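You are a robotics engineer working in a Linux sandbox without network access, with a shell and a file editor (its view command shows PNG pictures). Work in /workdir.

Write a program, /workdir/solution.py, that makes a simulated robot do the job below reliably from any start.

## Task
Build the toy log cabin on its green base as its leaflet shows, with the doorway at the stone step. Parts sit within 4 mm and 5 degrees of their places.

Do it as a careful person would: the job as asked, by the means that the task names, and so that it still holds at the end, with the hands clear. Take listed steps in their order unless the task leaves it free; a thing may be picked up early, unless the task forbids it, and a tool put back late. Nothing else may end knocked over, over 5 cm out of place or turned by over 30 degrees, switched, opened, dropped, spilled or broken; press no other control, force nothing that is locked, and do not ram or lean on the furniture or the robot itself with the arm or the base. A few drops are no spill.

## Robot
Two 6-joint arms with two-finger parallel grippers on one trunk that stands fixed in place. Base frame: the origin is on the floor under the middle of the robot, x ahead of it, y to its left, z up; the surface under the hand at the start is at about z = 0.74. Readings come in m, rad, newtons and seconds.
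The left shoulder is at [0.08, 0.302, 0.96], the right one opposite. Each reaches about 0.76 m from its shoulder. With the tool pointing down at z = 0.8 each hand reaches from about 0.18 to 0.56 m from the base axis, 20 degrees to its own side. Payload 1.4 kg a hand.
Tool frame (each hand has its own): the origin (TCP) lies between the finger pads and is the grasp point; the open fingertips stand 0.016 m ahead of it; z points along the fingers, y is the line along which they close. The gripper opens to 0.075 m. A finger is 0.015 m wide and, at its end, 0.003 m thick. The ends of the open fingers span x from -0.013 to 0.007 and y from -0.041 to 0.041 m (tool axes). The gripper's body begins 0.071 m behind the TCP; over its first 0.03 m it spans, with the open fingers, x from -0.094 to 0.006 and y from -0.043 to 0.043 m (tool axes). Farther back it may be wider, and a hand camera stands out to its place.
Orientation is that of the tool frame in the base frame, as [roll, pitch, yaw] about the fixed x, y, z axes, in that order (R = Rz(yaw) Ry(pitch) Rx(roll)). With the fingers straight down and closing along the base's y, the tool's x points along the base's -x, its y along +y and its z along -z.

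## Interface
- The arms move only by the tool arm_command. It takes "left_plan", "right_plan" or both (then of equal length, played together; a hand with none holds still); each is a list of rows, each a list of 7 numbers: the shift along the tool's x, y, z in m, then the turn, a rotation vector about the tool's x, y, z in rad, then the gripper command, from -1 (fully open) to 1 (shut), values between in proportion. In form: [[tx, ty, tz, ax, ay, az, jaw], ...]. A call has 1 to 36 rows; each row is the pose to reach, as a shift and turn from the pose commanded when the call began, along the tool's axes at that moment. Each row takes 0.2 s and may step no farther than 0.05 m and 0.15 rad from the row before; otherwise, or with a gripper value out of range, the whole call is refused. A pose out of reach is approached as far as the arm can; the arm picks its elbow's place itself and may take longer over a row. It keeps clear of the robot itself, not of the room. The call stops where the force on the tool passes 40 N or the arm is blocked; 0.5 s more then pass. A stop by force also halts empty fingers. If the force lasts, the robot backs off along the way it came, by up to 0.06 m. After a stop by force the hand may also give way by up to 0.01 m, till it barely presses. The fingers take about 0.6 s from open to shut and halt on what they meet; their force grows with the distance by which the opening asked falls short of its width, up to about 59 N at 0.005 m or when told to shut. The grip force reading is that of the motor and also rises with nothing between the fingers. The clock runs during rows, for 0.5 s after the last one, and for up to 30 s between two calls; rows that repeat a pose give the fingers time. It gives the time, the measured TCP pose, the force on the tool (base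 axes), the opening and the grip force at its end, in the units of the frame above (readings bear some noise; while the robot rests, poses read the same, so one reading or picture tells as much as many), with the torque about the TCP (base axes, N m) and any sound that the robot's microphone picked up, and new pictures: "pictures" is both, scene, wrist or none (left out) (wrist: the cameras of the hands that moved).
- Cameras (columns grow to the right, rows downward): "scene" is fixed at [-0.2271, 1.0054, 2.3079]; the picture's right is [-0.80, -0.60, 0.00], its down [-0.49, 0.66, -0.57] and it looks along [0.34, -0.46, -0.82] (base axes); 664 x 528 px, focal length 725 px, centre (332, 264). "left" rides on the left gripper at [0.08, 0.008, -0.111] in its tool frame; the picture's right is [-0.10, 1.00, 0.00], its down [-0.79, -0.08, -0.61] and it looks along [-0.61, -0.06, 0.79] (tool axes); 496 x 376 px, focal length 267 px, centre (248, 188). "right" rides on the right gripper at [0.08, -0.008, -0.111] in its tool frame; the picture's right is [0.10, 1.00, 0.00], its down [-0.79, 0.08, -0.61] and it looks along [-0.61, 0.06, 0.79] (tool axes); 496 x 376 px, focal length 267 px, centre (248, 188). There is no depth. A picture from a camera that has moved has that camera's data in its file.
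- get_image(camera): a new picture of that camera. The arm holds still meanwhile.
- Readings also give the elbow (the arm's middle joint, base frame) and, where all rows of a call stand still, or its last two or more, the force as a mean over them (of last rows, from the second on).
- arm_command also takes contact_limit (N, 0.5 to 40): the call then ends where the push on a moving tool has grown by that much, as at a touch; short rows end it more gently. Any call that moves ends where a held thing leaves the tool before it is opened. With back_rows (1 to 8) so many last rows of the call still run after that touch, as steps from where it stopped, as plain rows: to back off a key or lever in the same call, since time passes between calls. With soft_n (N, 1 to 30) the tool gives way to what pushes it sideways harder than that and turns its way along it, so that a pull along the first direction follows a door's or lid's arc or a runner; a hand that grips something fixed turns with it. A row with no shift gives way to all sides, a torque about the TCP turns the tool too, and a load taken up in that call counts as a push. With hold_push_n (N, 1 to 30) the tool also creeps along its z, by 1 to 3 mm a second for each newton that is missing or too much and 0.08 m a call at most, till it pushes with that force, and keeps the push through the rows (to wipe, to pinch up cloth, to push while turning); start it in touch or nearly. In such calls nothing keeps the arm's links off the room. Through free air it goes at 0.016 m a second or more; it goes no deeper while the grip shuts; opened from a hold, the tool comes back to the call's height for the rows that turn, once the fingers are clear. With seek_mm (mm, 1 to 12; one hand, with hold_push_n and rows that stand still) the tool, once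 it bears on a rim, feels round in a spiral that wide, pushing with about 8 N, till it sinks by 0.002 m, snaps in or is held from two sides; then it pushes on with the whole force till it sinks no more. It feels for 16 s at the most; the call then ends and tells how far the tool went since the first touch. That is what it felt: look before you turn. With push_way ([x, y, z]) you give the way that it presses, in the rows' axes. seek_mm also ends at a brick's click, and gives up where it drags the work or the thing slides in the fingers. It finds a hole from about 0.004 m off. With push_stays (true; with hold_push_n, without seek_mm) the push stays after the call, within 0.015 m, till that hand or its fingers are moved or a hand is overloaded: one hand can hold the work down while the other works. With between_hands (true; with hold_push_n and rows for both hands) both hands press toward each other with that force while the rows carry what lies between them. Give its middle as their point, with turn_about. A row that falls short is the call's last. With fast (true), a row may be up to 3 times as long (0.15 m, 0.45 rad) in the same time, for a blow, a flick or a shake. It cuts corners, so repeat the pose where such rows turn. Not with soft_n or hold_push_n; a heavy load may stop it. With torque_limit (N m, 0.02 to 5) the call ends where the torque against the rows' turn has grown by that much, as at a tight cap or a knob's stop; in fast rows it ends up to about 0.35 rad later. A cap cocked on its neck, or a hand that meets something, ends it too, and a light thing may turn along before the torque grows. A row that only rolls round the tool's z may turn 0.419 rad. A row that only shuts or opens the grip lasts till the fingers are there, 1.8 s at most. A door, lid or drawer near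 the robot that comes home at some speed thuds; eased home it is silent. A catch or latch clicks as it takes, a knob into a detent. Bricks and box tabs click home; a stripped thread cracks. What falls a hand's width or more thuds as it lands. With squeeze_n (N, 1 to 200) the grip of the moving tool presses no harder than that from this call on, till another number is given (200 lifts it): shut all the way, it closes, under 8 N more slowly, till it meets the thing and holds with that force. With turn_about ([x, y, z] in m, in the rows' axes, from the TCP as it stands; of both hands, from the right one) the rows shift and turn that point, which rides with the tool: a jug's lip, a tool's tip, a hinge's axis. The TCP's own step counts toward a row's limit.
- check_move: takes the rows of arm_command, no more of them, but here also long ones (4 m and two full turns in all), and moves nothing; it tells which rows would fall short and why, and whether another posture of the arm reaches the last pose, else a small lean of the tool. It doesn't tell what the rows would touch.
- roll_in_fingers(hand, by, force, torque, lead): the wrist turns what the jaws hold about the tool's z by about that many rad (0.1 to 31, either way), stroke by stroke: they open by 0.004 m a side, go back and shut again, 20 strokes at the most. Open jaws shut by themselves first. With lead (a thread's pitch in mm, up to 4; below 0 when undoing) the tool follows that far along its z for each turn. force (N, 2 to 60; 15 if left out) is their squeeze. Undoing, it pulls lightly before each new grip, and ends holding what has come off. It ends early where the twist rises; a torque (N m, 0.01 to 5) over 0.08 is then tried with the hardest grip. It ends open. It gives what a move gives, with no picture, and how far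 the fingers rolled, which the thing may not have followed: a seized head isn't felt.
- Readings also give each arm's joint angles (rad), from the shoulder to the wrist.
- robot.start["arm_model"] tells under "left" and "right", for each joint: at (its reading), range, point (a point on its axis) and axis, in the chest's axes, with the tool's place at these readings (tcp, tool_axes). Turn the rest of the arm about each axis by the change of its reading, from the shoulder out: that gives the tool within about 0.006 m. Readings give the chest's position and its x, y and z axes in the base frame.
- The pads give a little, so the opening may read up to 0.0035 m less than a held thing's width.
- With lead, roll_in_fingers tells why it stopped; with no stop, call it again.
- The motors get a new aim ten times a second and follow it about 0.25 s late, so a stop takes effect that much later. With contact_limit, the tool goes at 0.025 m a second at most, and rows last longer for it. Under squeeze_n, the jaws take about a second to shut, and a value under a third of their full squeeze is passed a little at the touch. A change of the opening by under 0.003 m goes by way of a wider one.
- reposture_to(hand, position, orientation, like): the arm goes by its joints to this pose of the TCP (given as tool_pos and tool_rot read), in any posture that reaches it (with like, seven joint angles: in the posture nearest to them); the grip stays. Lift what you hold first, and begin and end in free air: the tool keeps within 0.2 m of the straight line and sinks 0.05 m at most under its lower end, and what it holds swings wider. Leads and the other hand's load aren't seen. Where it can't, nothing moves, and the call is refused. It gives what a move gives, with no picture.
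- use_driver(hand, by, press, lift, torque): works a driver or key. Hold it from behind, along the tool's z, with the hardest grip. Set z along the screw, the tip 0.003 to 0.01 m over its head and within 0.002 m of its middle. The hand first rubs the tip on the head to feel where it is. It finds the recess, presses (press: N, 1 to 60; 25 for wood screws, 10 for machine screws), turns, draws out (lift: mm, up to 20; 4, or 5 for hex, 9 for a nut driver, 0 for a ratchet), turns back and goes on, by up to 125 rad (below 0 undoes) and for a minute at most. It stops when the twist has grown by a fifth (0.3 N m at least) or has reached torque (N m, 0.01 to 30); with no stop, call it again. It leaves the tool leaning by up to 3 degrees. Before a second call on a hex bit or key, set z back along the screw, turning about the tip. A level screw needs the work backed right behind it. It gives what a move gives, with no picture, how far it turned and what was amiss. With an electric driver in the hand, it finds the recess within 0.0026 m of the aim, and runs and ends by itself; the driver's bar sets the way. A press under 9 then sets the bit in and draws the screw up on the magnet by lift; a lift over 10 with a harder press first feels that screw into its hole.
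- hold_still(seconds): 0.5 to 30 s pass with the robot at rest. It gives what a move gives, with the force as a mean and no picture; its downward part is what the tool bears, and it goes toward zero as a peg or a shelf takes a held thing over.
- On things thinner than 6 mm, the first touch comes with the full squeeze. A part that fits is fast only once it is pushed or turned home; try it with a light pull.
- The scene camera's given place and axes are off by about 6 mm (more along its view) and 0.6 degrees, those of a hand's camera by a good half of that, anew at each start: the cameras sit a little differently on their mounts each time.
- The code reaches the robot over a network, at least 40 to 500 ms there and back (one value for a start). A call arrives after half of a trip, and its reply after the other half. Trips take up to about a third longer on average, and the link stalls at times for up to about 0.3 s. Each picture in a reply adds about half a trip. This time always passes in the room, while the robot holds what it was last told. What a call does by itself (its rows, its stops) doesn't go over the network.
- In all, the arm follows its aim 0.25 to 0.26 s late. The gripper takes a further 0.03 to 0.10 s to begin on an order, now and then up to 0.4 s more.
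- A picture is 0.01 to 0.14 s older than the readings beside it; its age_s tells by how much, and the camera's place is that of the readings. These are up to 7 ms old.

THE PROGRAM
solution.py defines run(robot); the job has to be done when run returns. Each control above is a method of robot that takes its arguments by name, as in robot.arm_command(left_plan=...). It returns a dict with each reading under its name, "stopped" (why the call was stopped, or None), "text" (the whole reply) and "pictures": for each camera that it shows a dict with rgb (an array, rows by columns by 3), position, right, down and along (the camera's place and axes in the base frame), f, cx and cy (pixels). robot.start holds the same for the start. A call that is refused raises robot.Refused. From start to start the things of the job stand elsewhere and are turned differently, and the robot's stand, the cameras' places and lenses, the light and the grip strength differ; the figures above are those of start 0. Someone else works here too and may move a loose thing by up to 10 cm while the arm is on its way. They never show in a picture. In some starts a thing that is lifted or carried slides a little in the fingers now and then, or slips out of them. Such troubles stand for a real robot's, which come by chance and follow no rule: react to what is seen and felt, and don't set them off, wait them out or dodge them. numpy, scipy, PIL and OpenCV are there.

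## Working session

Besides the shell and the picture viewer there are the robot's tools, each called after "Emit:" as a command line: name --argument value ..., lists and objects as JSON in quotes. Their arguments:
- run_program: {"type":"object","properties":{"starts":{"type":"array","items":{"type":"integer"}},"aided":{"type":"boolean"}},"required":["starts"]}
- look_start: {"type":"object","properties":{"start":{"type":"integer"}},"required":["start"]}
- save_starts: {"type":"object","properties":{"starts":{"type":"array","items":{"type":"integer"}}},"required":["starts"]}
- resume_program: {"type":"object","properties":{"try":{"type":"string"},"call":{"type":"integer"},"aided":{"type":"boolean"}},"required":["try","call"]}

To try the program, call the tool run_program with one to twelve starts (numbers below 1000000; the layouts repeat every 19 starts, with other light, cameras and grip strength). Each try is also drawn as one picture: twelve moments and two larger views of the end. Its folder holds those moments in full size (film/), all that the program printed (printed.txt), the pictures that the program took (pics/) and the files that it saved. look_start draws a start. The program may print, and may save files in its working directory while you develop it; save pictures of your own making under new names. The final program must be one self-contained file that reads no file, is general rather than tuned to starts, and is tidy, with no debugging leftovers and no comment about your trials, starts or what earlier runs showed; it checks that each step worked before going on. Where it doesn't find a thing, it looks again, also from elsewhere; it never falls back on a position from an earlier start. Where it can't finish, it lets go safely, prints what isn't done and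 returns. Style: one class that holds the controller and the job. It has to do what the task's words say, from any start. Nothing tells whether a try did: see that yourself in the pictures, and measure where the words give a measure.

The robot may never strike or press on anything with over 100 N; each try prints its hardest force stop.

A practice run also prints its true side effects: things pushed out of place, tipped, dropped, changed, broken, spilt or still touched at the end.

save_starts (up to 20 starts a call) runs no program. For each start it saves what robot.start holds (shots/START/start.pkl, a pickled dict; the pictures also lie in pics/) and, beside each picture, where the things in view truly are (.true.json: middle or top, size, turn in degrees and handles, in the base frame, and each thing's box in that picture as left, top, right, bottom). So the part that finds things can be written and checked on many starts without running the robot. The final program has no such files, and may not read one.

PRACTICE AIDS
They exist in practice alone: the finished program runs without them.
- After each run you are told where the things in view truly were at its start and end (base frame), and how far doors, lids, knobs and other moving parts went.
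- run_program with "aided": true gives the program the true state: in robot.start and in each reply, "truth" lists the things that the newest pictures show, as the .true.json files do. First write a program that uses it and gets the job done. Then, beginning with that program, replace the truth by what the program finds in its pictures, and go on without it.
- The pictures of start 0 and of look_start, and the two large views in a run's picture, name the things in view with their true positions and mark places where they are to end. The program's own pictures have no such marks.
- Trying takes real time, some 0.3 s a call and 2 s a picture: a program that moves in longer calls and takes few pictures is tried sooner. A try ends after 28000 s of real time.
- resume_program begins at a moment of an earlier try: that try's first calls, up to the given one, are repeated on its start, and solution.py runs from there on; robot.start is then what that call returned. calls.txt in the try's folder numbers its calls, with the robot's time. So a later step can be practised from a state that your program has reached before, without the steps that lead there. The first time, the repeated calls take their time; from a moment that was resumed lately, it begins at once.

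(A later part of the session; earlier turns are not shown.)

```bash
cd /workdir; cat src/a_geometry.py src/b_vision.py
```

```text
"""Builds the toy log cabin.

The hand cameras are matched against models of the parts, edge by edge. One Kalman filter
holds the places of the parts together with the errors of the arms and the camera mounts.
Each part is gripped so that both its pick and its place are in reach, steered over its seat
by sight, lowered, and checked after the fingers have let go.
"""
from functools import lru_cache
from itertools import accumulate, product

import cv2
import numpy as np
from numpy.linalg import inv, norm

MM = 1e-3
DEG = np.pi / 180
TABLE_Z = 0.74
UP = np.array([0.0, 0.0, 1.0])


class Record:
    """Named values."""

    def __init__(self, **values):
        vars(self).update(values)


# Rigid motions. A pose is a 4 x 4 matrix, a twist is a shift followed by a rotation vector.

def skew(v):
    return np.cross(np.eye(3), np.asarray(v, float)[..., None, :])


def unit(v):
    return v / np.maximum(norm(v, axis=-1, keepdims=True), 1e-12)


def pose(shift=(0, 0, 0), turn=(0, 0, 0)):
    shift, turn = np.broadcast_arrays(np.asarray(shift, float), np.asarray(turn, float))
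    angle, k = norm(turn, axis=-1)[..., None, None] / np.pi, skew(turn)
    result = np.tile(np.eye(4), (*shift.shape[:-1], 1, 1))
    result[..., :3, :3] += np.sinc(angle) * k + np.sinc(angle / 2) ** 2 / 2 * (k @ k)
    result[..., :3, 3] = shift
    return result


def turned(axis, degrees):
    return pose(turn=np.multiply.outer(np.asarray(degrees) * DEG, np.eye(3)['xyz'.index(axis)]))


def moved(start, twist):
    twist = np.asarray(twist, float)
    return start @ pose(twist[..., :3], twist[..., 3:])


def twist_to(start, end):
    """The twist, in the axes of start, that leads from start to end."""
    d = inv(start) @ end
    sine = (d[..., [2, 0, 1], [1, 2, 0]] - d[..., [1, 2, 0], [2, 0, 1]]) / 2
    cosine = (d[..., 0, 0] + d[..., 1, 1] + d[..., 2, 2] - 1) / 2
    angle = np.arctan2(norm(sine, axis=-1), cosine)
    return np.concatenate([d[..., :3, 3], unit(sine + 1e-15) * angle[..., None]], -1)


def adjoint(frame):
    turn = frame[:3, :3]
    return np.block([[turn, skew(frame[:3, 3]) @ turn], [np.zeros((3, 3)), turn]])


def carry(frame, points):
    """Points (n x 3) given in a frame, or in each of many, in the axes of its parent."""
    return points @ np.swapaxes(frame[..., :3, :3], -1, -2) + frame[..., None, :3, 3]


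def spread(x, y, z, roll, pitch, yaw):
    """A size for each way of moving, given in mm and degrees."""
    return np.array([x * MM, y * MM, z * MM, roll * DEG, pitch * DEG, yaw * DEG])


# Shapes: unions of convex pieces, drawn up in mm.

TABLE, GREEN, WOOD, BROWN, RED, GREY, STONE, FINGER, HIDDEN = range(9)


def piece(low, high, colour):
    """The convex solid between two polygons with matching corners."""
    low, high = np.array(low) * MM, np.array(high) * MM
    middle, count = (low + high).mean(0) / 2, len(low)
    sides = unit(np.cross(np.roll(low, -1, 0) - low, high - low))
    sides *= np.sign(((low - middle) * sides).sum(1))[:, None]
    cap = unit(np.cross(low[1] - low[0], low[2] - low[0]))
    cap = np.tile(cap * np.sign((high[0] - low[0]) @ cap), (count, 1))
    normals = np.vstack([sides, -cap[0], cap[0]])
    edges = np.stack([np.vstack([low, low, high]),
                      np.vstack([high, np.roll(low, -1, 0), np.roll(high, -1, 0)]),
                      np.vstack([sides, sides, sides]),
                      np.vstack([np.roll(sides, 1, 0), -cap, cap])], 1)
    return Record(corners=np.vstack([low, high]), normals=normals, edges=edges, colour=colour,
                  offsets=(normals * np.vstack([low, low[0], high[0]])).sum(1))


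def prism(outline, axis, span, colour, at=(0, 0, 0)):
    outline = np.array(outline, float)
    return piece(*[np.insert(outline, axis, end, 1) + at for end in span], colour)


def block(x, y, z, colour):
    return prism([(x[0], y[0]), (x[1], y[0]), (x[1], y[1]), (x[0], y[1])], 2, z, colour)


def both(size):
    return (-size, size)


def box_round(pieces):
    corners = np.vstack([p.corners for p in pieces]) / MM
    return block(*zip(corners.min(0), corners.max(0)), HIDDEN)


def shape(pieces, hulls=None, turns=2):
    """The hulls stand for the shape in tests for room, and the first of them is its bulk."""
    hulls = hulls or [box_round(pieces)]
    corners = np.unique(np.vstack([p.corners for p in pieces]).round(6), axis=0)
    bulk = corners[depth_in(hulls[0], corners) > -0.1 * MM]
    low, high = corners.min(0), corners.max(0)
    return Record(pieces=pieces, hulls=hulls, corners=corners, bulk=bulk, low=low, high=high,
                  edges=np.vstack([p.edges for p in pieces]), colour=pieces[0].colour,
                  symmetries=turned('z', np.arange(turns) * 360 / turns))


def depth_in(part, points):
    """How deep each point lies inside a convex piece; below zero outside."""
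    return (part.offsets - points @ part.normals.T).min(-1)


D = dict(r=10.5, lh=9.5, nz=4.75, nw=11.3, X=55, Y=40, ll=82, lm=67, ls=27, bt=20, by=10, sz=22,
         sx=21.5, sy0=-63, sy1=-44, sh=6, gt=9, gn=11.3, gd=4.5, gs=6.9, gf=39.5, gh=49.4, gx=66.8,
         gz=14.7, glx=70, glz=21.8, gez=18.8, rl=82, rw=6, rh=21.8, rn=10.3, rd=4.2, pw=3.4, ph=12,
         cw=11, cc=12.9, ch=30.5, ct=4.6, co=4.25, fz0=5.3, fz1=10, fz2=18, fr=2.6, fp=38, fe=76,
         fl=82, fw=33.3, fcx=40, fcw=3, fcy=28)


def log_pieces(P, half, notches, axis=0, at=(0, 0, 0), bottom=-99):
    cuts = [-half, *[n + side for n in notches for side in both(P['nw'])], half]
    pieces = []
    for i, span in enumerate(zip(cuts, cuts[1:])):
        top, corners = (P['nz'], 5) if i % 2 else (P['lh'], 9)
        angles = np.linspace(*np.arcsin(np.array([max(-top, bottom), top]) / P['r']), corners)
        side = P['r'] * np.c_[np.cos(angles), np.sin(angles)]
        pieces.append(prism(np.vstack([side, side[::-1] * [-1, 1]]), axis, span, WOOD, at))
    return pieces


def shapes(P):
    S = {}
    S['long log'] = shape(log_pieces(P, P['ll'], both(P['X'])))
    S['medium log'] = shape(log_pieces(P, P['lm'], both(P['Y'])))
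    S['short log'] = shape(log_pieces(P, P['ls'], [0]))
    b = [block(both(110), (-95 - P['by'], 95 - P['by']), (0, P['bt']), GREEN),
         block(both(P['sx']), (P['sy0'] - 10, P['sy1'] - 10), (P['bt'], P['bt'] + P['sh']), STONE),
         block(both(12), (-104, P['sy0'] - 10), (P['bt'], P['bt'] + 1), HIDDEN)]
    sills = [log_pieces(P, P['lm'], both(P['Y']), 1, (x, 0, P['sz']), P['bt'] - P['sz']) for x in both(P['X'])]
    S['base'] = shape(b + sills[0] + sills[1], [*b[:2], *map(box_round, sills)])
    g = [block(both(P['gs']), both(P['gt']), (P['gd'], P['gf']), BROWN),
         block(both(P['Y'] - P['gn']), both(P['gt']), (0, P['gd']), BROWN)]
    for s in both(1):
        for o in ([(P['gs'], P['gd']), (P['gx'], P['gd']), (P['gx'], P['gz']), (P['gs'], P['gh'])],
                  [(P['gx'], P['gd']), (76, P['gd']), (76, P['gez']), (P['glx'], P['glz']), (P['gx'], P['gz'])],
                  [(P['Y'] + P['gn'], 0), (76, 0), (76, P['gd']), (P['Y'] + P['gn'], P['gd'])]):
            g.append(prism(np.array(o) * [s, 1], 1, both(P['gt']), BROWN))
    S['gable'] = shape(g, [prism([(-76, 0), (76, 0), (76, 19), (70, 22), (7, 50), (-7, 50), (-70, 22), (-76, 19)],
                                 1, both(P['gt']), HIDDEN)])
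    r = [block(both(P['rl']), both(P['rw']), (P['rd'], P['rh']), BROWN)]
    r += [block(x, both(P['rw']), (0, P['rd']), BROWN) for x in
          [(-P['rl'], -P['X'] - P['rn']), both(P['X'] - P['rn']), (P['X'] + P['rn'], P['rl'])]]
    peg = block(both(P['pw']), both(P['pw']), (P['rh'], P['rh'] + P['ph']), BROWN)
    S['ridge beam'] = shape(r + [peg], [box_round(r), peg])
    c, z = [block(both(P['cw']), both(P['cw']), (0, P['ch'] - P['ct']), GREY)], (P['ch'] - P['ct'], P['ch'])
    for s in both(1):
        c += [block((s * P['co'], s * P['cc']), both(P['cc']), z, GREY),
              block(both(P['co']), (s * P['co'], s * P['cc']), z, GREY)]
    S['chimney'] = shape(c, turns=4)
    S['roof panel'] = shape([block(both(P['fl']), both(P['fw']), (P['fz0'], P['fz1']), RED)]
                            + [block((x - P['fr'], x + P['fr']), both(P['fw']), (P['fz1'], P['fz2']), RED)
                               for x in (-P['fe'], -P['fp'], 0, P['fp'], P['fe'])]
                            + [block((x - P['fcw'], x + P['fcw']), both(P['fcy']), (0, P['fz0']), RED)
                               for x in both(P['fcx'])])
    S['leaflet'] = shape([prism([(0, 0), (300, 0), (150, 285)], 1, both(215), HIDDEN)])
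    S['leaflet'].hulls = S['leaflet'].pieces
    return S


SHAPES = shapes(D)

# Sections of a finger: z, front x, back x, and inner and outer y beyond half the opening.
FINGER_SECTIONS = np.array([[16, 5.2, -5.1, 0, 2.6], [11.9, 5.5, -10.4, 0, 3.2],
                            [-10.6, 5.2, -29.2, 0.6, 7.5], [-30, 5.6, -43.3, 1.4, 15.2],
                            [-54, 4.9, -57, 2, 26]])


def finger_rings(width, side):
    return np.array([[(x, side * (y + width / MM / 2), z)
                      for x, y in ((front, inner), (back, inner), (back, outer), (front, outer))]
                     for z, front, back, inner, outer in FINGER_SECTIONS])


@lru_cache(64)
def hand_shape(width):
    rings = [finger_rings(width, side) for side in both(1)]
    return shape([piece(a, b, FINGER) for ring in rings for a, b in zip(ring, ring[1:])]
                 + [block((-94, 7), both(75), (-100, -54), HIDDEN)])


@lru_cache(64)
def hand_balls(width):
    """Centres and radii of balls that stand for the hand in tests for room, the fingers first."""
    balls = []
    for side in both(1):
        rings = finger_rings(width, side) + [0, 0, 3]
        for ring in np.vstack([rings, (rings[1:-1] + rings[2:]) / 2]):
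            count = int((ring[0, 0] - ring[1, 0]) / 8) + 2
            balls += [(*p, 0) for a, b in (ring[:2], ring[2:]) for p in np.linspace(a, b, count)]
    reach = max(43, width / MM / 2 + 20)
    balls += [(x, y, z, 11) for x in np.linspace(-86, -2, 6) for y in np.linspace(-reach, reach, 6)
              for z in (-72, -88)]
    balls += [(84, 0, -115, 19), (50, 0, -115, 10), (20, 0, -115, 10), (-44, 0, -130, 38)]
    return np.array(balls) * MM


# Vision. A tone is (log red/green, log green/blue, log brightness), with the lit table's
# brightness as zero.

TONES = np.array([(-0.17, -0.05, -0.3), (-0.08, 0.72, -0.3), (0.4, 0.72, -0.2), (0.5, 0.5, -0.8),
                  (1.0, 0.25, -0.7), (0.13, 0.18, -0.8), (0.12, 0.18, 0.1), (0.16, 0.24, -1.1)])
SHADING = np.array([0.06, 0.14, -0.4])
TONE_METRIC = inv(np.outer(SHADING, SHADING) + np.diag([0.06, 0.12, 0.25]) ** 2)


def tone(rgb):
    logs = np.log(rgb + 5)
    return np.stack([logs[..., 0] - logs[..., 1], logs[..., 1] - logs[..., 2],
                     np.log(rgb.mean(-1) + 12)], -1)


def colour_cast(picture):
    """What has to be taken off a camera's tones, judged from the table."""
    tones = tone(cv2.blur(picture['rgb'].astype(np.float32), (5, 5))).reshape(-1, 3)
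    table = tones[(tones[:, 0] < -0.08) & (tones[:, 1] < 0.1)]
    if len(table) < 5000:
        return np.array([0, 0, 4.9])
    lit = table[table[:, 2] >= np.median(table[:, 2])]
    return np.median(lit, 0) - (-0.19, -0.1, 0)


def make_view(picture, cast):
    rgb = picture['rgb'].astype(np.float32)
    a, b, light = np.moveaxis(tone(cv2.GaussianBlur(rgb, (0, 0), 0.7)) - cast, -1, 0)
    labels = np.full(a.shape, GREY, np.uint8)
    labels[a < -0.03 - 0.07 * light] = TABLE
    warm = a > 0.22 - 0.12 * light
    labels[warm] = np.where(b - a + 0.25 * light > 0.08, WOOD, BROWN)[warm]
    labels[(b - 2 * a > 0.5) & (b > 0.3)] = GREEN
    labels[(a > 0.5) & (b < 1.1 * a - 0.4)] = RED
    return Record(rgb=rgb, labels=labels, light=light, focal=picture['f'],
                  centre=np.array([picture['cx'], picture['cy']]), size=np.array(a.shape[::-1]))


def project(view, points):
    return points[..., :2] / np.maximum(points[..., 2:], 0.005) * view.focal + view.centre


def rays(view, pixels):
    return np.c_[(pixels - view.centre) / view.focal, np.ones(len(pixels))]


def ground(view, camera, pixels, height):
    """Where the rays through these pixels meet a level plane."""
    ways = rays(view, pixels) @ camera[:3, :3].T
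    return camera[:3, 3] + ways * ((height - camera[2, 3]) / np.minimum(ways[:, 2:], -0.02))


def sample(image, pixels):
    pixels = (pixels - 0.5).astype(np.float32)
    return cv2.remap(image, pixels[..., 0], pixels[..., 1], cv2.INTER_LINEAR,
                     borderMode=cv2.BORDER_REPLICATE)


def grown(mask, pixels):
    """A mask made wider, or narrower if pixels is negative."""
    disc = cv2.getStructuringElement(cv2.MORPH_ELLIPSE, (2 * abs(pixels) + 1,) * 2)
    return (cv2.dilate if pixels > 0 else cv2.erode)(mask.astype(np.uint8), disc) > 0


def silhouette(view, solid, place):
    """The pixels that a shape covers. Here and below, places are in the camera's frame."""
    mask = np.zeros(view.labels.shape, np.uint8)
    for part in solid.pieces:
        corners = carry(place, part.corners)
        if corners[:, 2].max() > 0.02:
            hull = cv2.convexHull(((project(view, corners) - 0.5) * 8).astype(np.int32))
            cv2.fillConvexPoly(mask, hull, 1, shift=3)
    return mask > 0


def cast_rays(view, solids, places, pixels):
    """Depth, shape, colour and normal of what lies nearest behind each pixel."""
    ways, count = rays(view, pixels), len(pixels)
    depth, owner = np.full(count, 9.0), np.full(count, -1)
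    colour, normal = np.full(count, TABLE), np.zeros((count, 3))

    def within(among, corners):
        box = project(view, corners)
        return among[((pixels[among] >= box.min(0)) & (pixels[among] <= box.max(0))).all(1)]

    for i, (solid, place) in enumerate(zip(solids, places)):
        near = within(np.arange(count), carry(place, solid.corners))
        eye = inv(place)[:3, 3]
        for part in solid.pieces if len(near) else ():
            k = within(near, carry(place, part.corners))
            if not len(k):
                continue
            normals = part.normals @ place[:3, :3].T
            slope = ways[k] @ normals.T + 1e-12
            crossing = (part.offsets - part.normals @ eye) / slope
            entries = np.where(slope < 0, crossing, -9)
            entry = entries.max(1)
            hit = (entry > 0.01) & (entry < depth[k]) & (entry < np.where(slope > 0, crossing, 9).min(1))
            k = k[hit]
            depth[k], owner[k], colour[k] = entry[hit], i, part.colour
            normal[k] = normals[entries[hit].argmax(1)]
    return depth, owner, colour, normal


def edge_points(view, solid, place, spacing):
    """Points along the contours and creases that face the camera, and their normals in the picture."""
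    start, end, one, other = np.moveaxis(solid.edges, 1, 0)
    to_eye = inv(place)[:3, 3] - start
    first, second = (to_eye * one).sum(1) > 0, (to_eye * other).sum(1) > 0
    depth = carry(place, (start + end) / 2)[:, 2]
    shown = np.flatnonzero((first != second) | (first & ((one * other).sum(1) < 0.7)))
    length = norm(end - start, axis=1)[shown] * view.focal / np.maximum(depth[shown], 0.06)
    counts = (length / spacing + shown * 0.618 % 1).astype(int)
    edge = np.repeat(shown, counts)
    along = (np.arange(len(edge)) - np.repeat(counts.cumsum() - counts, counts) + 0.5) / np.repeat(counts, counts)
    points = start[edge] + along[:, None] * (end - start)[edge]
    seen = carry(place, points)
    pixels = project(view, seen)
    way = project(view, carry(place, points + MM * unit(end - start)[edge])) - pixels
    keep = ((seen[:, 2] > 0.03) & (pixels > 4).all(1) & (pixels < view.size - 4).all(1)
            & (norm(way, axis=1) * seen[:, 2] > 0.35 * MM * view.focal))
    return points[keep], seen[keep], unit(way[keep])[:, ::-1] * [-1, 1]


def visible_edges(view, solids, places):
    """The edge points that nothing hides, with the colours expected on their two sides."""
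    found = [edge_points(view, solid, place, 3) for solid, place in zip(solids, places)]
    body = np.repeat(np.arange(len(found)), [len(f[0]) for f in found])
    points, seen, normals = (np.concatenate(x) for x in zip(*found))
    pixels = project(view, seen)
    probes = np.vstack([pixels + step * normals for step in (-0.15, 0.15, -2.2, 2.2)])
    depth, owner, colour, normal = (x.reshape(4, len(body), *x.shape[1:])
                                    for x in cast_rays(view, solids, places, probes))

    def same(i, j):
        return (colour[i] == colour[j]) & ((normal[i] * normal[j]).sum(1) > 0.7)

    ahead = seen[:, 2] - depth[:2]
    shown = (ahead * abs((normal[:2] * unit(seen)).sum(-1)) < 0.4 * MM).all(0) & (owner[:2] == body).any(0)
    step = ~same(0, 1) | (owner[0] != owner[1]) | (abs(depth[0] - depth[1]) > 3 * MM)
    alone = np.where(colour[0] != colour[1], (colour[:2] == colour[2:]).all(0), same(0, 2) & same(1, 3))
    on_finger = (colour == FINGER).any(0)
    finger_rim = (body == 0) & (colour[0] != colour[1])
    keep = shown & step & alone & (colour != HIDDEN).all(0) & (~on_finger | finger_rim)
    for side, step in enumerate(both(7)):
        x, y = np.clip(pixels + step * normals, 0, view.size - 1).astype(int).T
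        backdrop = finger_rim & (colour[side] == TABLE) & (view.labels[y, x] != GREY)
        colour[side, backdrop] = view.labels[y, x][backdrop]
    contrast = TONES[colour[1, keep]] - TONES[colour[0, keep]]
    gap = (contrast @ TONE_METRIC * contrast).sum(1)
    return Record(body=body[keep], points=points[keep], normals=normals[keep], coloured=gap > 9,
                  outward=(1.0 * (owner[0] == body) - (owner[1] == body))[keep],
                  filter=contrast @ TONE_METRIC / np.maximum(gap, 1)[:, None])


def find_edges(view, edges, pixels, reach):
    """How far along its normal each edge lies from the given pixel, and how clear it is (0 to 1)."""
    steps = np.arange(-reach - 3, reach + 3.1, 0.5)
    lines = pixels[:, None] + steps[:, None] * edges.normals[:, None]
    along = edges.normals[:, None, ::-1] * [1, -1]
    profile = sum(sample(view.rgb, lines + side * along) for side in (-1, 0, 1)) / 3
    tones = tone(profile)
    change = tones[:, 4:] - tones[:, :-4]
    rise = np.where(edges.coloured[:, None], (change * edges.filter[:, None]).sum(-1),
                    1.5 * abs(change[..., 2]))
    rise, left, right, offsets = rise[:, 4:-4], rise[:, 3:-5], rise[:, 5:-3], steps[6:-6]
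    rise = np.where((rise >= right) & (rise > left), rise, 0)
    best = (np.minimum(rise, 0.6) * np.exp(-(offsets / reach) ** 2)).argmax(1)
    row = np.arange(len(best))

    # The edge lies where the colour is an even mix of the colours on its two sides.
    window = profile[row[:, None], best[:, None] + 6 + np.arange(-4, 5)]
    mix = (window[:, :1] + window[:, -1:]) / 2
    level = np.where(edges.coloured[:, None], ((tone(window) - tone(mix)) * edges.filter[:, None]).sum(-1),
                     ((window - mix) * (window[:, -1:] - mix)).sum(-1))
    crosses = (level[:, :-1] <= 0) & (level[:, 1:] > 0)
    k = np.where(crosses, abs(np.arange(8) - 3.5), 9).argmin(1)
    share = level[row, k] / np.minimum(level[row, k] - level[row, k + 1], -1e-9)
    clear = np.clip((rise[row, best] - 0.12) / 0.25, 0, 1) * crosses.any(1)
    return np.where(clear > 0, offsets[best] + (k - 4 + share) / 2, 0), clear


def edge_motion(view, edges, places):
    """The pixel of each edge point, and how a twist of its body moves it along its normal."""
    frames = places[edges.body]
    seen = carry(frames, edges.points[:, None])[:, 0]
    slope = np.c_[edges.normals, -(edges.normals * seen[:, :2]).sum(1) / seen[:, 2]] * view.focal / seen[:, 2:]
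    slope = (slope[:, None] @ frames[:, :3, :3])[:, 0]
    return project(view, seen), np.c_[slope, np.cross(edges.points, slope)]


def overlap(view, worth, corners, places):
    """The sum of worth under the convex outline of these corners, for each of several places."""
    sums = []
    for outline in np.clip(project(view, carry(places, corners)) - 0.5, -2000, 2000):
        low = np.clip(outline.min(0).astype(int), 0, view.size - 1)
        high = np.clip(outline.max(0).astype(int) + 2, low + 1, view.size)
        mask = np.zeros((high - low)[::-1], np.uint8)
        cv2.fillConvexPoly(mask, cv2.convexHull(((outline - low) * 8).astype(np.int32)), 1, shift=3)
        sums.append(np.vdot(worth[low[1]:high[1], low[0]:high[0]], mask))
    return np.array(sums)


def climb(view, worth, corners, place, steps):
    """Moves a shape by ever smaller twists for as long as its overlap grows."""
    steps = np.vstack([np.zeros(6), steps, -steps])
    for scale in (1, 0.5, 0.25, 0.12):
        for _ in range(15):
            places = moved(place, steps * scale)
            scores = overlap(view, worth, corners, places)
            place = places[scores.argmax()]
            if scores.argmax() == 0:
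                break
    return scores.max(), place


def colour_worth(view, colour, unknown):
    """How much each pixel speaks for a thing of this colour lying there."""
    table = np.full(HIDDEN, -1, np.float32)
    if colour in (WOOD, BROWN):
        table[[WOOD, BROWN]] = 0.5
    elif colour == GREEN:
        table[[WOOD, BROWN, GREY]] = 0
    table[colour] = 1
    return table[view.labels] * ~unknown


def recognise(view, camera, blob, unknown, kinds):
    """The kind of loose part that covers a blob best: its share of the blob, its name and its pose."""
    outside = np.where(view.labels == GREY, -0.1, 1) * ~grown(blob, 1)
    worth = (np.where(blob, 1, -outside) * ~unknown).astype(np.float32)
    pixels = np.argwhere(blob)[:, ::-1] + 0.5
    guesses = []
    for kind in kinds:
        solid = SHAPES[kind]
        middle = solid.bulk.mean(0)[2]
        centre = ground(view, camera, pixels, TABLE_Z - solid.low[2] + middle).mean(0) - middle * UP
        places = inv(camera) @ pose(centre) @ turned('z', np.arange(0, 180, 10))
        place = places[overlap(view, worth, solid.bulk, places).argmax()]
        score, place = climb(view, worth, solid.bulk, place, np.diag(spread(6, 6, 0, 0, 0, 5))[[0, 1, 5]])
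        hue = (view.labels[blob] == solid.colour).mean()
        guesses.append((score / len(pixels) - 0.1 * (1 - hue), kind, camera @ place))
    return max(guesses, key=lambda guess: guess[0])


def recognise_base(view, camera, unknown):
    """The base's place in the camera's frame; its sills and its step tell which way round it lies."""
    solid, worth = SHAPES['base'], colour_worth(view, GREEN, unknown)
    green = grown(grown((view.labels == GREEN) & ~unknown, -3), 3)
    centre = np.median(ground(view, camera, np.argwhere(green)[:, ::-1], TABLE_Z + 0.02), 0) - 0.02 * UP
    grid = np.argwhere(~unknown[::3, ::3]) * 3
    labels, guesses = view.labels[tuple(grid.T)], []
    for place in inv(camera) @ pose(centre) @ turned('z', np.arange(0, 360, 30)):
        place = climb(view, worth, solid.bulk, place, np.diag(spread(20, 20, 0, 0, 0, 8))[[0, 1, 5]])[1]
        place = climb(view, worth, solid.bulk, place, np.diag(spread(6, 6, 6, 2, 2, 2)))[1]
        colours = cast_rays(view, [solid], [place], grid[:, ::-1] + 0.5)[2]
        guesses.append((((colours == GREEN) != (labels == GREEN)).sum() / max((colours == GREEN).sum(), 1), place))
    return min(guesses, key=lambda guess: guess[0])


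def support(edges, slopes, found, body):
    """The share of a body's edges that were found, for the way of moving where it is least."""
    mine = edges.body == body
    rows = slopes[mine] * spread(1, 1, 1, 1, 1, 1) * np.where(edges.coloured[mine], 1, 0.4)[:, None]
    every, some = (rows.T @ (rows * share) + 10 * np.eye(6) for share in (1, found[mine, None]))
    return np.linalg.eigvals(inv(every) @ some).real.min()


def normal_equations(edges, slopes, miss, weight, count):
    """Least squares for the twists of all bodies. Blur may make each outline a little fat or thin."""
    information, pull = np.zeros((count, 6, count, 6)), np.zeros((count, 6))
    terms = np.c_[slopes, miss, edges.outward]
    for body in range(count):
        mine = edges.body == body
        sums = terms[mine].T @ (terms * weight[:, None])[mine]
        sums -= np.outer(sums[7], sums[7]) / (sums[7, 7] + 0.25 ** -2)
        information[body, :, body], pull[body] = sums[:6, :6], sums[:6, 6]
    return information.reshape(6 * count, -1), pull.ravel()
```

```bash
cd /workdir; cat src/c_arms.py src/d_job.py src/e_class.py
```

```text
# The arms. Their readings list seven joints, of which six move.

JOINTS = [0, 1, 3, 4, 5, 6]
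DOWN = turned('y', 180)
STRIDE, CREEP = 0.042, 0.009
SHOULDER = np.eye(6)[1]
SAG = np.array([1, 4, 3, 0, 0, 0]) * 1e-3
JITTER = np.array([2.3, 6, 5, 3.5, 2.2, 2]) * 1e-3
PLAY = np.array([2, 3, 0.5, 6, 5, 13]) * 1e-3
DRIFT = np.array([3, 3, 4, 6, 6, 7]) * 1e-3
ARM_ERRORS = np.r_[[0.04] * 6, [1e-4, 0.02, 0.02, 0.04, 0.04, 1e-4], PLAY / 3 + 1e-3, DRIFT]


def squared_up(columns, position):
    left, _, right = np.linalg.svd(columns)
    result = pose(position)
    result[:3, :3] = left @ right
    return result


def arm_chain(start, name):
    model = start['arm_model'][name]
    chest = squared_up(np.transpose(start['chest axes']), start['chest position'])
    at, limits, points, axes = (np.array(model[key])[JOINTS] for key in ('at', 'range', 'point', 'axis'))
    limits = limits + [0.1, -0.1]
    limits[2, 0] = 0.4
    return Record(at=at, limits=limits, points=carry(chest, points), axes=unit(axes @ chest[:3, :3].T),
                  tool=chest @ squared_up(np.transpose(model['tool_axes']), model['tcp']))


def camera_mount(side):
    return squared_up([[-0.0977 * side, -0.7865, -0.6098], [0.9952, -0.0772 * side, -0.0599 * side],
                       [0, -0.6128, 0.7903]], [0.0804, 0.0077 * side, -0.1103])


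def forward(chain, angles):
    """The tool's pose, its twist for each joint's turn (as columns), and a point on each joint."""
    turns = pose(turn=(angles - chain.at)[..., None] * chain.axes)
    turns[..., :3, 3] = chain.points - carry(turns, chain.points[:, None])[..., 0, :]
    links = np.stack(list(accumulate(np.moveaxis(turns, -3, 0), np.matmul)), -3)
    tool = links[..., -1, :, :] @ chain.tool
    points = carry(links, chain.points[:, None])[..., 0, :]
    axes = (links[..., :3, :3] @ chain.axes[..., None])[..., 0]
    shifts = np.cross(axes, tool[..., None, :3, 3] - points)
    twists = np.concatenate([shifts @ tool[..., :3, :3], axes @ tool[..., :3, :3]], -1)
    return tool, np.swapaxes(twists, -1, -2), points


def inverse(chain, goals):
    """The joint angles that come nearest to each tool pose, and whether they reach it."""
    way = goals[..., :2, 3] - chain.points[0, :2]
    swing = np.arctan2(way[..., 1], way[..., 0]) * chain.axes[0, 2]
    angles = np.stack(np.broadcast_arrays(swing, 0.7, 1.4, 0.8, 1.57, 0), -1)
    weights = np.array([1, 1, 1, 0.3, 0.3, 0.3])
    for _ in range(24):
        tool, twists, _ = forward(chain, angles)
        miss = twist_to(tool, goals) * weights
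        rows = np.swapaxes(twists, -1, -2) * weights
        pull = (rows @ miss[..., None])[..., 0]
        free = np.where(pull > 0, angles < chain.limits[:, 1], angles > chain.limits[:, 0])
        rows = rows * free[..., None]
        step = np.linalg.solve(rows @ np.swapaxes(rows, -1, -2) + 2e-4 * np.eye(6), rows @ miss[..., None])[..., 0]
        angles = np.clip(angles + step / np.maximum(1, abs(step).max(-1, keepdims=True) / 0.4), *chain.limits.T)
    return angles, norm(miss, axis=-1) < 0.3 * MM


def joint_readings(chain, reply, name):
    """An arm's joint angles, refined by the finer reading of its tool's pose."""
    angles = np.array(reply[name + '_joint angles'])[JOINTS]
    roll, pitch, yaw = pose(turn=np.diag(reply[name + '_tool_rot']))
    tool, twists, _ = forward(chain, angles)
    miss = twist_to(tool, pose(reply[name + '_tool_pos']) @ yaw @ pitch @ roll)
    rows = twists.T * [60, 60, 60, 1.5, 1.5, 1.5]
    return angles + np.linalg.solve(rows @ twists + np.eye(6), rows @ miss)


def dead_band(chain, angles):
    """How far a command has to lead each joint to move it. Friction grows with the load."""
    points = forward(chain, angles)[2][:, :2]
    return np.r_[5, 62 * norm(points[4] - points[1:3], axis=1), 17.5, 15.5, 13.5] * 1e-3


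def joint_steps(chain, start, end, step):
    """Joint angles from start to end, so close that the tool steps no farther than a row may."""
    speeds = forward(chain, np.linspace(start, end, 5))[1] @ (end - start)
    rows = max(norm(speeds[:, :3], axis=1).max() / step, norm(speeds[:, 3:], axis=1).max() / 0.14)
    return list(np.linspace(start, end, int(rows + 0.99) + 1)[1:])


def error_terms(chain, angles, lag):
    """How each joint's offset, sag, backlash and drift add to its reading."""
    tool, twists, _ = forward(chain, angles)
    return np.hstack([np.eye(6), np.diag(tool[2, :3] @ twists[:3]), -np.diag(lag), np.eye(6)])


def hand_pose(position, yaw, lean=0, roll=0):
    """A tool pose; at zero angles it points down with its camera toward -x. It leans toward +x."""
    return pose(position) @ turned('z', yaw) @ turned('x', roll) @ turned('y', -np.asarray(lean)) @ DOWN


def room_between(balls, solids, places):
    """The gap between each ball (x, y, z, radius) and the nearest of these shapes."""
    gaps = np.ones(balls.shape[:-1])
    for solid, place in zip(solids, places):
        local = carry(inv(place), balls[..., :3])
        near = norm(local - np.clip(local, solid.low, solid.high), axis=-1) - balls[..., 3] < 0.03
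        for hull in solid.hulls:
            gaps[near] = np.minimum(gaps[near], -depth_in(hull, local[near]) - balls[near, 3])
    return gaps


# The room. The table is mapped in small square cells.

CELL = 0.005
CELL_X, CELL_Y = np.arange(0.13, 0.9, CELL), np.arange(-0.66, 0.66, CELL)
CELLS = np.array([(x, y, TABLE_Z) for x in CELL_X for y in CELL_Y])
ROBOT_BODY = shape([block((-200, 170), both(440), (795, 855), HIDDEN)])
UNSEEN = [prism([(0, 0), (600, 0), (160, 300)], 1, both(400), HIDDEN)]
UNSEEN = shape(UNSEEN, UNSEEN)


def level(place, height):
    """The upright pose at this height that is nearest to a given one."""
    return pose((*place[:2, 3], height), (0, 0, np.arctan2(place[1, 0], place[0, 0])))


def leaflet_place(table):
    """Finds the leaflet's front edge in a map that is above zero where the table shows."""
    table = np.sign(table).reshape(len(CELL_X), -1).astype(np.float32)
    offsets = np.stack(np.mgrid[-56:57, -56:57, :1], -1)[:, :, 0] * CELL
    guesses = []
    for yaw in range(-30, 31, 2):
        x, y, _ = np.moveaxis(offsets @ turned('z', yaw)[:3, :3], -1, 0)
        pattern = np.where((x > 0) & (abs(y) < 0.21), -1, 1) * (abs(x) < 0.03) * (abs(y) < 0.25)
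        scores = cv2.filter2D(table, -1, pattern.astype(np.float32), borderType=cv2.BORDER_CONSTANT).ravel()
        scores *= (CELLS[:, 0] > 0.45) & (abs(CELLS[:, 1]) < 0.3)
        guesses.append((scores.max() / abs(pattern).sum(), pose(CELLS[scores.argmax()]) @ turned('z', yaw)))
    return max(guesses, key=lambda guess: guess[0])


# The cabin, in the order of its leaflet. Its frame is that of the base, with the step at -y.

KINDS = ['long log', 'medium log', 'short log', 'gable', 'ridge beam', 'roof panel', 'chimney']


def new_seat(kind, position, yaw=0, slope=0):
    """A place in the cabin. A part bears on others at its bearings, with some slack.

    It comes down in stages, each with three heights over the seat: where it is lined up,
    where it has to pass a rim, and how far down it then has to get.
    """
    notch = [(8.5, 4.75, 1.2)]
    bearings, stages, slack = {
        'long log': ([(-55, 0, -4.75), (55, 0, -4.75)], notch, 0.4),
        'medium log': ([(-40, 0, -4.75), (40, 0, -4.75)], notch, 0.4),
        'short log': ([(0, 0, -4.75)], notch, 0.4),
        'gable': ([(-40, 0, 4.5), (40, 0, 4.5)], notch, 0.8),
        'ridge beam': ([(-55, 0, 4.2), (55, 0, 4.2)], [(17.5, 9.9, 8.2), (6.5, 4.2, 1.2)], 0),
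        'roof panel': ([(-55, 0, 5.3), (55, 0, 5.3)], [(14, 3, 1.5)], 0),
        'chimney': ([(0, 0, 0)], [(15.5, 12, 9.5), (4, 2, 1.5)], 0)}[kind]
    return Record(kind=kind, place=pose(np.array(position) * MM) @ turned('z', yaw) @ turned('x', slope),
                  bearings=np.array(bearings) * MM, stages=np.array(stages) * MM, slack=slack * MM)


def cabin_seats():
    seats = []
    for z in (31.5, 50.5):
        seats += [new_seat('long log', (0, 40, z))]
        seats += [new_seat('short log', (x, -40, z)) for x in both(55)]
        seats += [new_seat('medium log', (x, 0, z + 9.5), 90) for x in both(55)]
    seats += [new_seat('long log', (0, y, 69.5)) for y in (40, -40)]
    seats += [new_seat('gable', (x, 0, 69.75), 90) for x in both(55)]
    seats += [new_seat('ridge beam', (0, 0, 105))]
    seats += [new_seat('roof panel', (0, side * 34.3, 97.2), 0, -side * 30) for side in (1, -1)]
    return seats + [new_seat('chimney', (0, 0, 126.8))]


SEATS = cabin_seats()

# Grips. For each hold: its middle (x, y), the height of the fingertips, the hand's yaw in the
# part's frame, the width between the pads, and how much less good it is than the best.

OPEN = 0.075
SQUEEZE = 30
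HOLDS = {
    'long log': [(-12, 0, -7.3, 0, 21, 0), (-30, 0, -7.3, 0, 21, 0.5), (15, 0, -7.3, 0, 21, 1.5)],
    'medium log': [(-3, 0, -7.3, 0, 21, 0), (-18, 0, -7.3, 0, 21, 0.3), (15, 0, -7.3, 0, 21, 1)],
    'short log': [(0, 0, -7.3, 90, 54, 0), (-20, 0, -7.3, 0, 21, 1), (0, 0, -7.3, 0, 21, 1),
                  (20, 0, -7.3, 0, 21, 1.5)],
    'gable': [(-14, 0, 18, 0, 18, 0), (-32, 0, 12, 0, 18, 0.5), (15, 0, 18, 0, 18, 1.5)],
    'ridge beam': [(-14, 0, 5, 0, 12, 0), (-30, 0, 5, 0, 12, 0.5), (15, 0, 5, 0, 12, 1.5),
                   (-70, 0, 4, 0, 12, 4), (0, 0, 23.5, 90, 6.8, 2)],
    'roof panel': [(0, 0, 10, 90, 5.2, 0), (0, -15, 10, 90, 5.2, 0.7), (38, 0, 10, 90, 5.2, 1.5),
                   (-38, 0, 10, 90, 5.2, 1.5), (-20, 0, 2.5, 0, 66.6, 2), (-55, 0, 2.5, 0, 66.6, 3)],
    'chimney': [(0, 0, 18, 0, 25.8, 0)]}


@lru_cache
def grips_for(kind):
    """All ways to hold a part: the tool's pose in the part's frame, and the way it backs off."""
    grips = []
    for x, y, tips, yaw, width, cost in HOLDS[kind]:
        rounded = kind.endswith('log') and yaw == 0
        for lean, roll in product(range(-30, 51, 10), (0, -8, 8, -16, 16) if rounded else (0,)):
            opening = min(OPEN, (width + 16 - abs(roll) * 0.4) * MM)
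            tool = hand_pose((0, 0, 0), yaw, lean, roll)
            back = -hand_pose((0, 0, 0), yaw, 0, roll)[:3, 2]
            balls = hand_balls(opening)
            tool[:3, 3] = np.array([x, y, 0]) * MM - carry(tool, np.array([[-1, 0, 10]]) * MM)[0]
            lowest = carry(tool, balls[balls[:, 3] == 0, :3])[:, 2].min()
            tool[:3, 3] += back * ((tips - abs(roll) / 20) * MM - lowest) / back[2]
            grips.append(Record(tool=tool, back=back, width=width * MM, opening=opening, rounded=rounded,
                                rise=SHAPES[kind].high[2] - tips * MM,
                                label=(x, y, yaw, lean, roll),  # DEV
                                cost=cost + ((lean - 5) / 28) ** 2 + (roll / 10) ** 2))
    return grips


def part_balls(solid):
    """Points spread over the box round a part, as balls of no size."""
    x, y, z = zip(solid.low, solid.high)
    return np.array([(*point, 0) for point in product(np.linspace(*x, 9), np.linspace(*y, 3), z)])


def carry_balls(frames, balls):
    points = carry(frames, balls[..., :3])
    return np.concatenate([points, np.broadcast_to(balls[..., 3:], (*points.shape[:-1], 1))], -1)


def no_failures(kind):
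    """For each arm, the extra cost of each grip on a part; it grows where a grip has failed."""
    return {name: np.zeros((len(SHAPES[kind].symmetries), len(grips_for(kind)))) for name in ('left', 'right')}


# How well a held part is lined up before it is lowered.
FINE = {'long log': spread(0.7, 0.7, 2, 3, 0.8, 0.45), 'medium log': spread(0.7, 0.7, 2, 3, 1, 0.6),
        'short log': spread(0.8, 0.8, 2, 3, 2, 1.5), 'gable': spread(0.7, 0.6, 2, 1.5, 1, 0.5),
        'ridge beam': spread(0.7, 0.35, 2, 2, 0.8, 0.25), 'roof panel': spread(1.2, 0.9, 2.5, 1.5, 0.8, 0.6),
        'chimney': spread(0.4, 0.4, 2, 1.5, 1.5, 1.5)}


class GiveUp(Exception):
    """The job cannot be carried on."""


class Slipped(Exception):
    """A part has left the fingers."""


class CabinBuilder:
    """What is known of the arms and the parts, the means to move and look, and the job itself."""

    def __init__(self, robot):
        self.robot = robot
        self.mean, self.cov = np.zeros(0), np.zeros((0, 0))
        self.arms = [self.new_arm('left', 1), self.new_arm('right', -1)]
        self.base, self.parts = None, []
        self.interest = 1.0 * (np.hypot(CELLS[:, 0] - 0.06, abs(CELLS[:, 1]) - 0.28) < 0.76) * (CELLS[:, 0] > 0.17)
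        self.table = np.zeros(len(CELLS))
        self.fixtures = [(ROBOT_BODY, np.eye(4)), (UNSEEN, pose((0.5, 0, TABLE_Z)))]
        self.sides = np.array([-0.44, 0.56])
        self.random = np.random.default_rng(0)

    # The filter. A frame hangs on its parent by an anchor pose and a small, uncertain twist.

    def new_slot(self, sigma):
        slot = slice(len(self.mean), len(self.mean) + len(sigma))
        self.mean, self.cov = np.pad(self.mean, (0, len(sigma))), np.pad(self.cov, (0, len(sigma)))
        self.cov[slot, slot] = np.diag(sigma ** 2)
        return slot

    def new_frame(self, parent, anchor, sigma, **more):
        return Record(parent=parent, anchor=anchor, slot=self.new_slot(sigma), **more)

    def new_arm(self, name, side):
        start = self.robot.start
        chain = arm_chain(start, name)
        angles = joint_readings(chain, start, name)
        arm = Record(name=name, side=side, chain=chain, angles=angles, command=angles, trim=0.6,
                     lag=np.zeros(6), push=np.zeros((2, 6)), opening=OPEN, width=start[name + '_width'],
                     held=None, parked=False, views=None, cast=colour_cast(start['pictures'][name]),
                     parent=self.new_frame(None, np.eye(4), spread(6, 6, 6, 0.4, 0.4, 0.4)),
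                     slot=self.new_slot(ARM_ERRORS))
        arm.hand = self.new_frame(arm, np.eye(4), spread(1.5, 1.5, 1.5, 0.5, 0.5, 0.5), kind='hand')
        arm.camera = self.new_frame(arm.hand, camera_mount(side), spread(2.5, 2.5, 4.5, 0.35, 0.35, 0.35))
        return arm

    def errors(self, arm, angles, lag):
        """What has to be added to an arm's joint readings, and the terms that make it up."""
        terms = error_terms(arm.chain, angles, lag)
        return terms @ self.mean[arm.slot] - PLAY * lag, terms

    def true_angles(self, arm):
        return arm.angles + self.errors(arm, arm.angles, arm.lag)[0]

    def local(self, frame):
        return moved(frame.anchor, self.mean[frame.slot])

    def locate(self, frame):
        """A frame's pose in the room, and how its twist depends on the filter's state."""
        if frame is None:
            return np.eye(4), np.zeros((6, len(self.mean)))
        if hasattr(frame, 'chain'):
            errors, terms = self.errors(frame, frame.angles, frame.lag)
            local, twists, _ = forward(frame.chain, frame.angles + errors)
            own = twists @ terms
        else:
            local, own = self.local(frame), np.eye(6)
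        place, effect = self.locate(frame.parent)
        effect = adjoint(inv(local)) @ effect
        effect[:, frame.slot] += own
        return place @ local, effect

    def place(self, frame):
        return self.locate(frame)[0]

    def relate(self, viewer, frames):
        """The poses of frames as seen from another, and how their twists depend on the state."""
        origin, by_viewer = self.locate(viewer)
        places, effects = zip(*map(self.locate, frames))
        places = inv(origin) @ np.array(places)
        return places, np.vstack([effect - adjoint(inv(place)) @ by_viewer
                                  for place, effect in zip(places, effects)])

    def loosen(self, frame, sigma):
        self.cov[frame.slot, frame.slot] += np.diag(sigma ** 2)

    def reset(self, frame, parent, anchor, sigma):
        frame.parent, frame.anchor = parent, anchor
        self.mean[frame.slot] = self.cov[frame.slot] = self.cov[:, frame.slot] = 0
        self.loosen(frame, sigma)

    def hand_over(self, frame, parent):
        """Hangs a frame on another parent and keeps all that is known of it."""
        places, effect = self.relate(parent, [frame])
        change = np.eye(len(self.mean))
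        change[frame.slot] = effect
        frame.parent, frame.anchor = parent, places[0]
        self.mean[frame.slot] = 0
        self.cov = change @ self.cov @ change.T

    def gain(self, effect, information):
        return self.cov @ effect.T @ inv(np.eye(len(effect)) + information @ effect @ self.cov @ effect.T)

    def assume(self, viewer, frame, place, sigma):
        """Takes in that a frame has this pose as seen from another."""
        places, effect = self.relate(viewer, [frame])
        gain = self.gain(effect, np.diag(sigma ** -2)) * sigma ** -2
        self.mean = self.mean + gain @ twist_to(places[0], place)
        self.cov = self.cov - gain @ effect @ self.cov

    # Looking.

    def match(self, view, arm, bodies, trust, reaches, prior):
        """Fits the state to the edges in a picture. Gives each body's support and the new covariance."""
        solids = [body.solid for body in bodies]
        places, effect = self.relate(arm.camera, bodies)
        for reach in reaches:
            edges = visible_edges(view, solids, places)
            start = edge_motion(view, edges, places)[0]
            offsets, clear = find_edges(view, edges, start, reach)
            for _ in range(3):
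                pixels, slopes = edge_motion(view, edges, places)
                miss = offsets - ((pixels - start) * edges.normals).sum(1)
                weight = clear * trust[edges.body] * (edges.coloured | (reach < 5))
                weight = weight / (1 + (2 * miss / reach) ** 2) ** 2
                weight /= (1 + np.bincount(edges.body, weight)[edges.body] / 60) * (reach / 2) ** 2
                information, pull = normal_equations(edges, slopes, miss, weight, len(bodies))
                gain = self.gain(effect, information)
                self.mean = prior + gain @ (pull + information @ effect @ (self.mean - prior))
                places, effect = self.relate(arm.camera, bodies)
        found = (clear > 0) & (abs(miss) < 1.3)
        cov = self.cov - gain @ information @ effect @ self.cov
        self.shown = Record(edges=edges, pixels=pixels, miss=miss, clear=clear, found=found)  # DEV
        return np.array([support(edges, slopes, found, i) for i in range(len(bodies))]), (cov + cov.T) / 2

    def outline(self, view, arm, body):
        return silhouette(view, body.solid, inv(self.place(arm.camera)) @ self.place(body))

    def hidden(self, view, arm):
        """The pixels that the hand may cover."""
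        arm.hand.solid = hand_shape(round(arm.width, 4))
        mask = grown(self.outline(view, arm, arm.hand), 4)
        mask[250:] = True
        return mask

    def fit_fingers(self, arm, picture):
        view = make_view(picture, arm.cast)
        self.hidden(view, arm)
        self.cov = self.match(view, arm, [arm.hand], np.ones(1), (24, 16, 10, 6, 3, 2), self.mean)[1]
```

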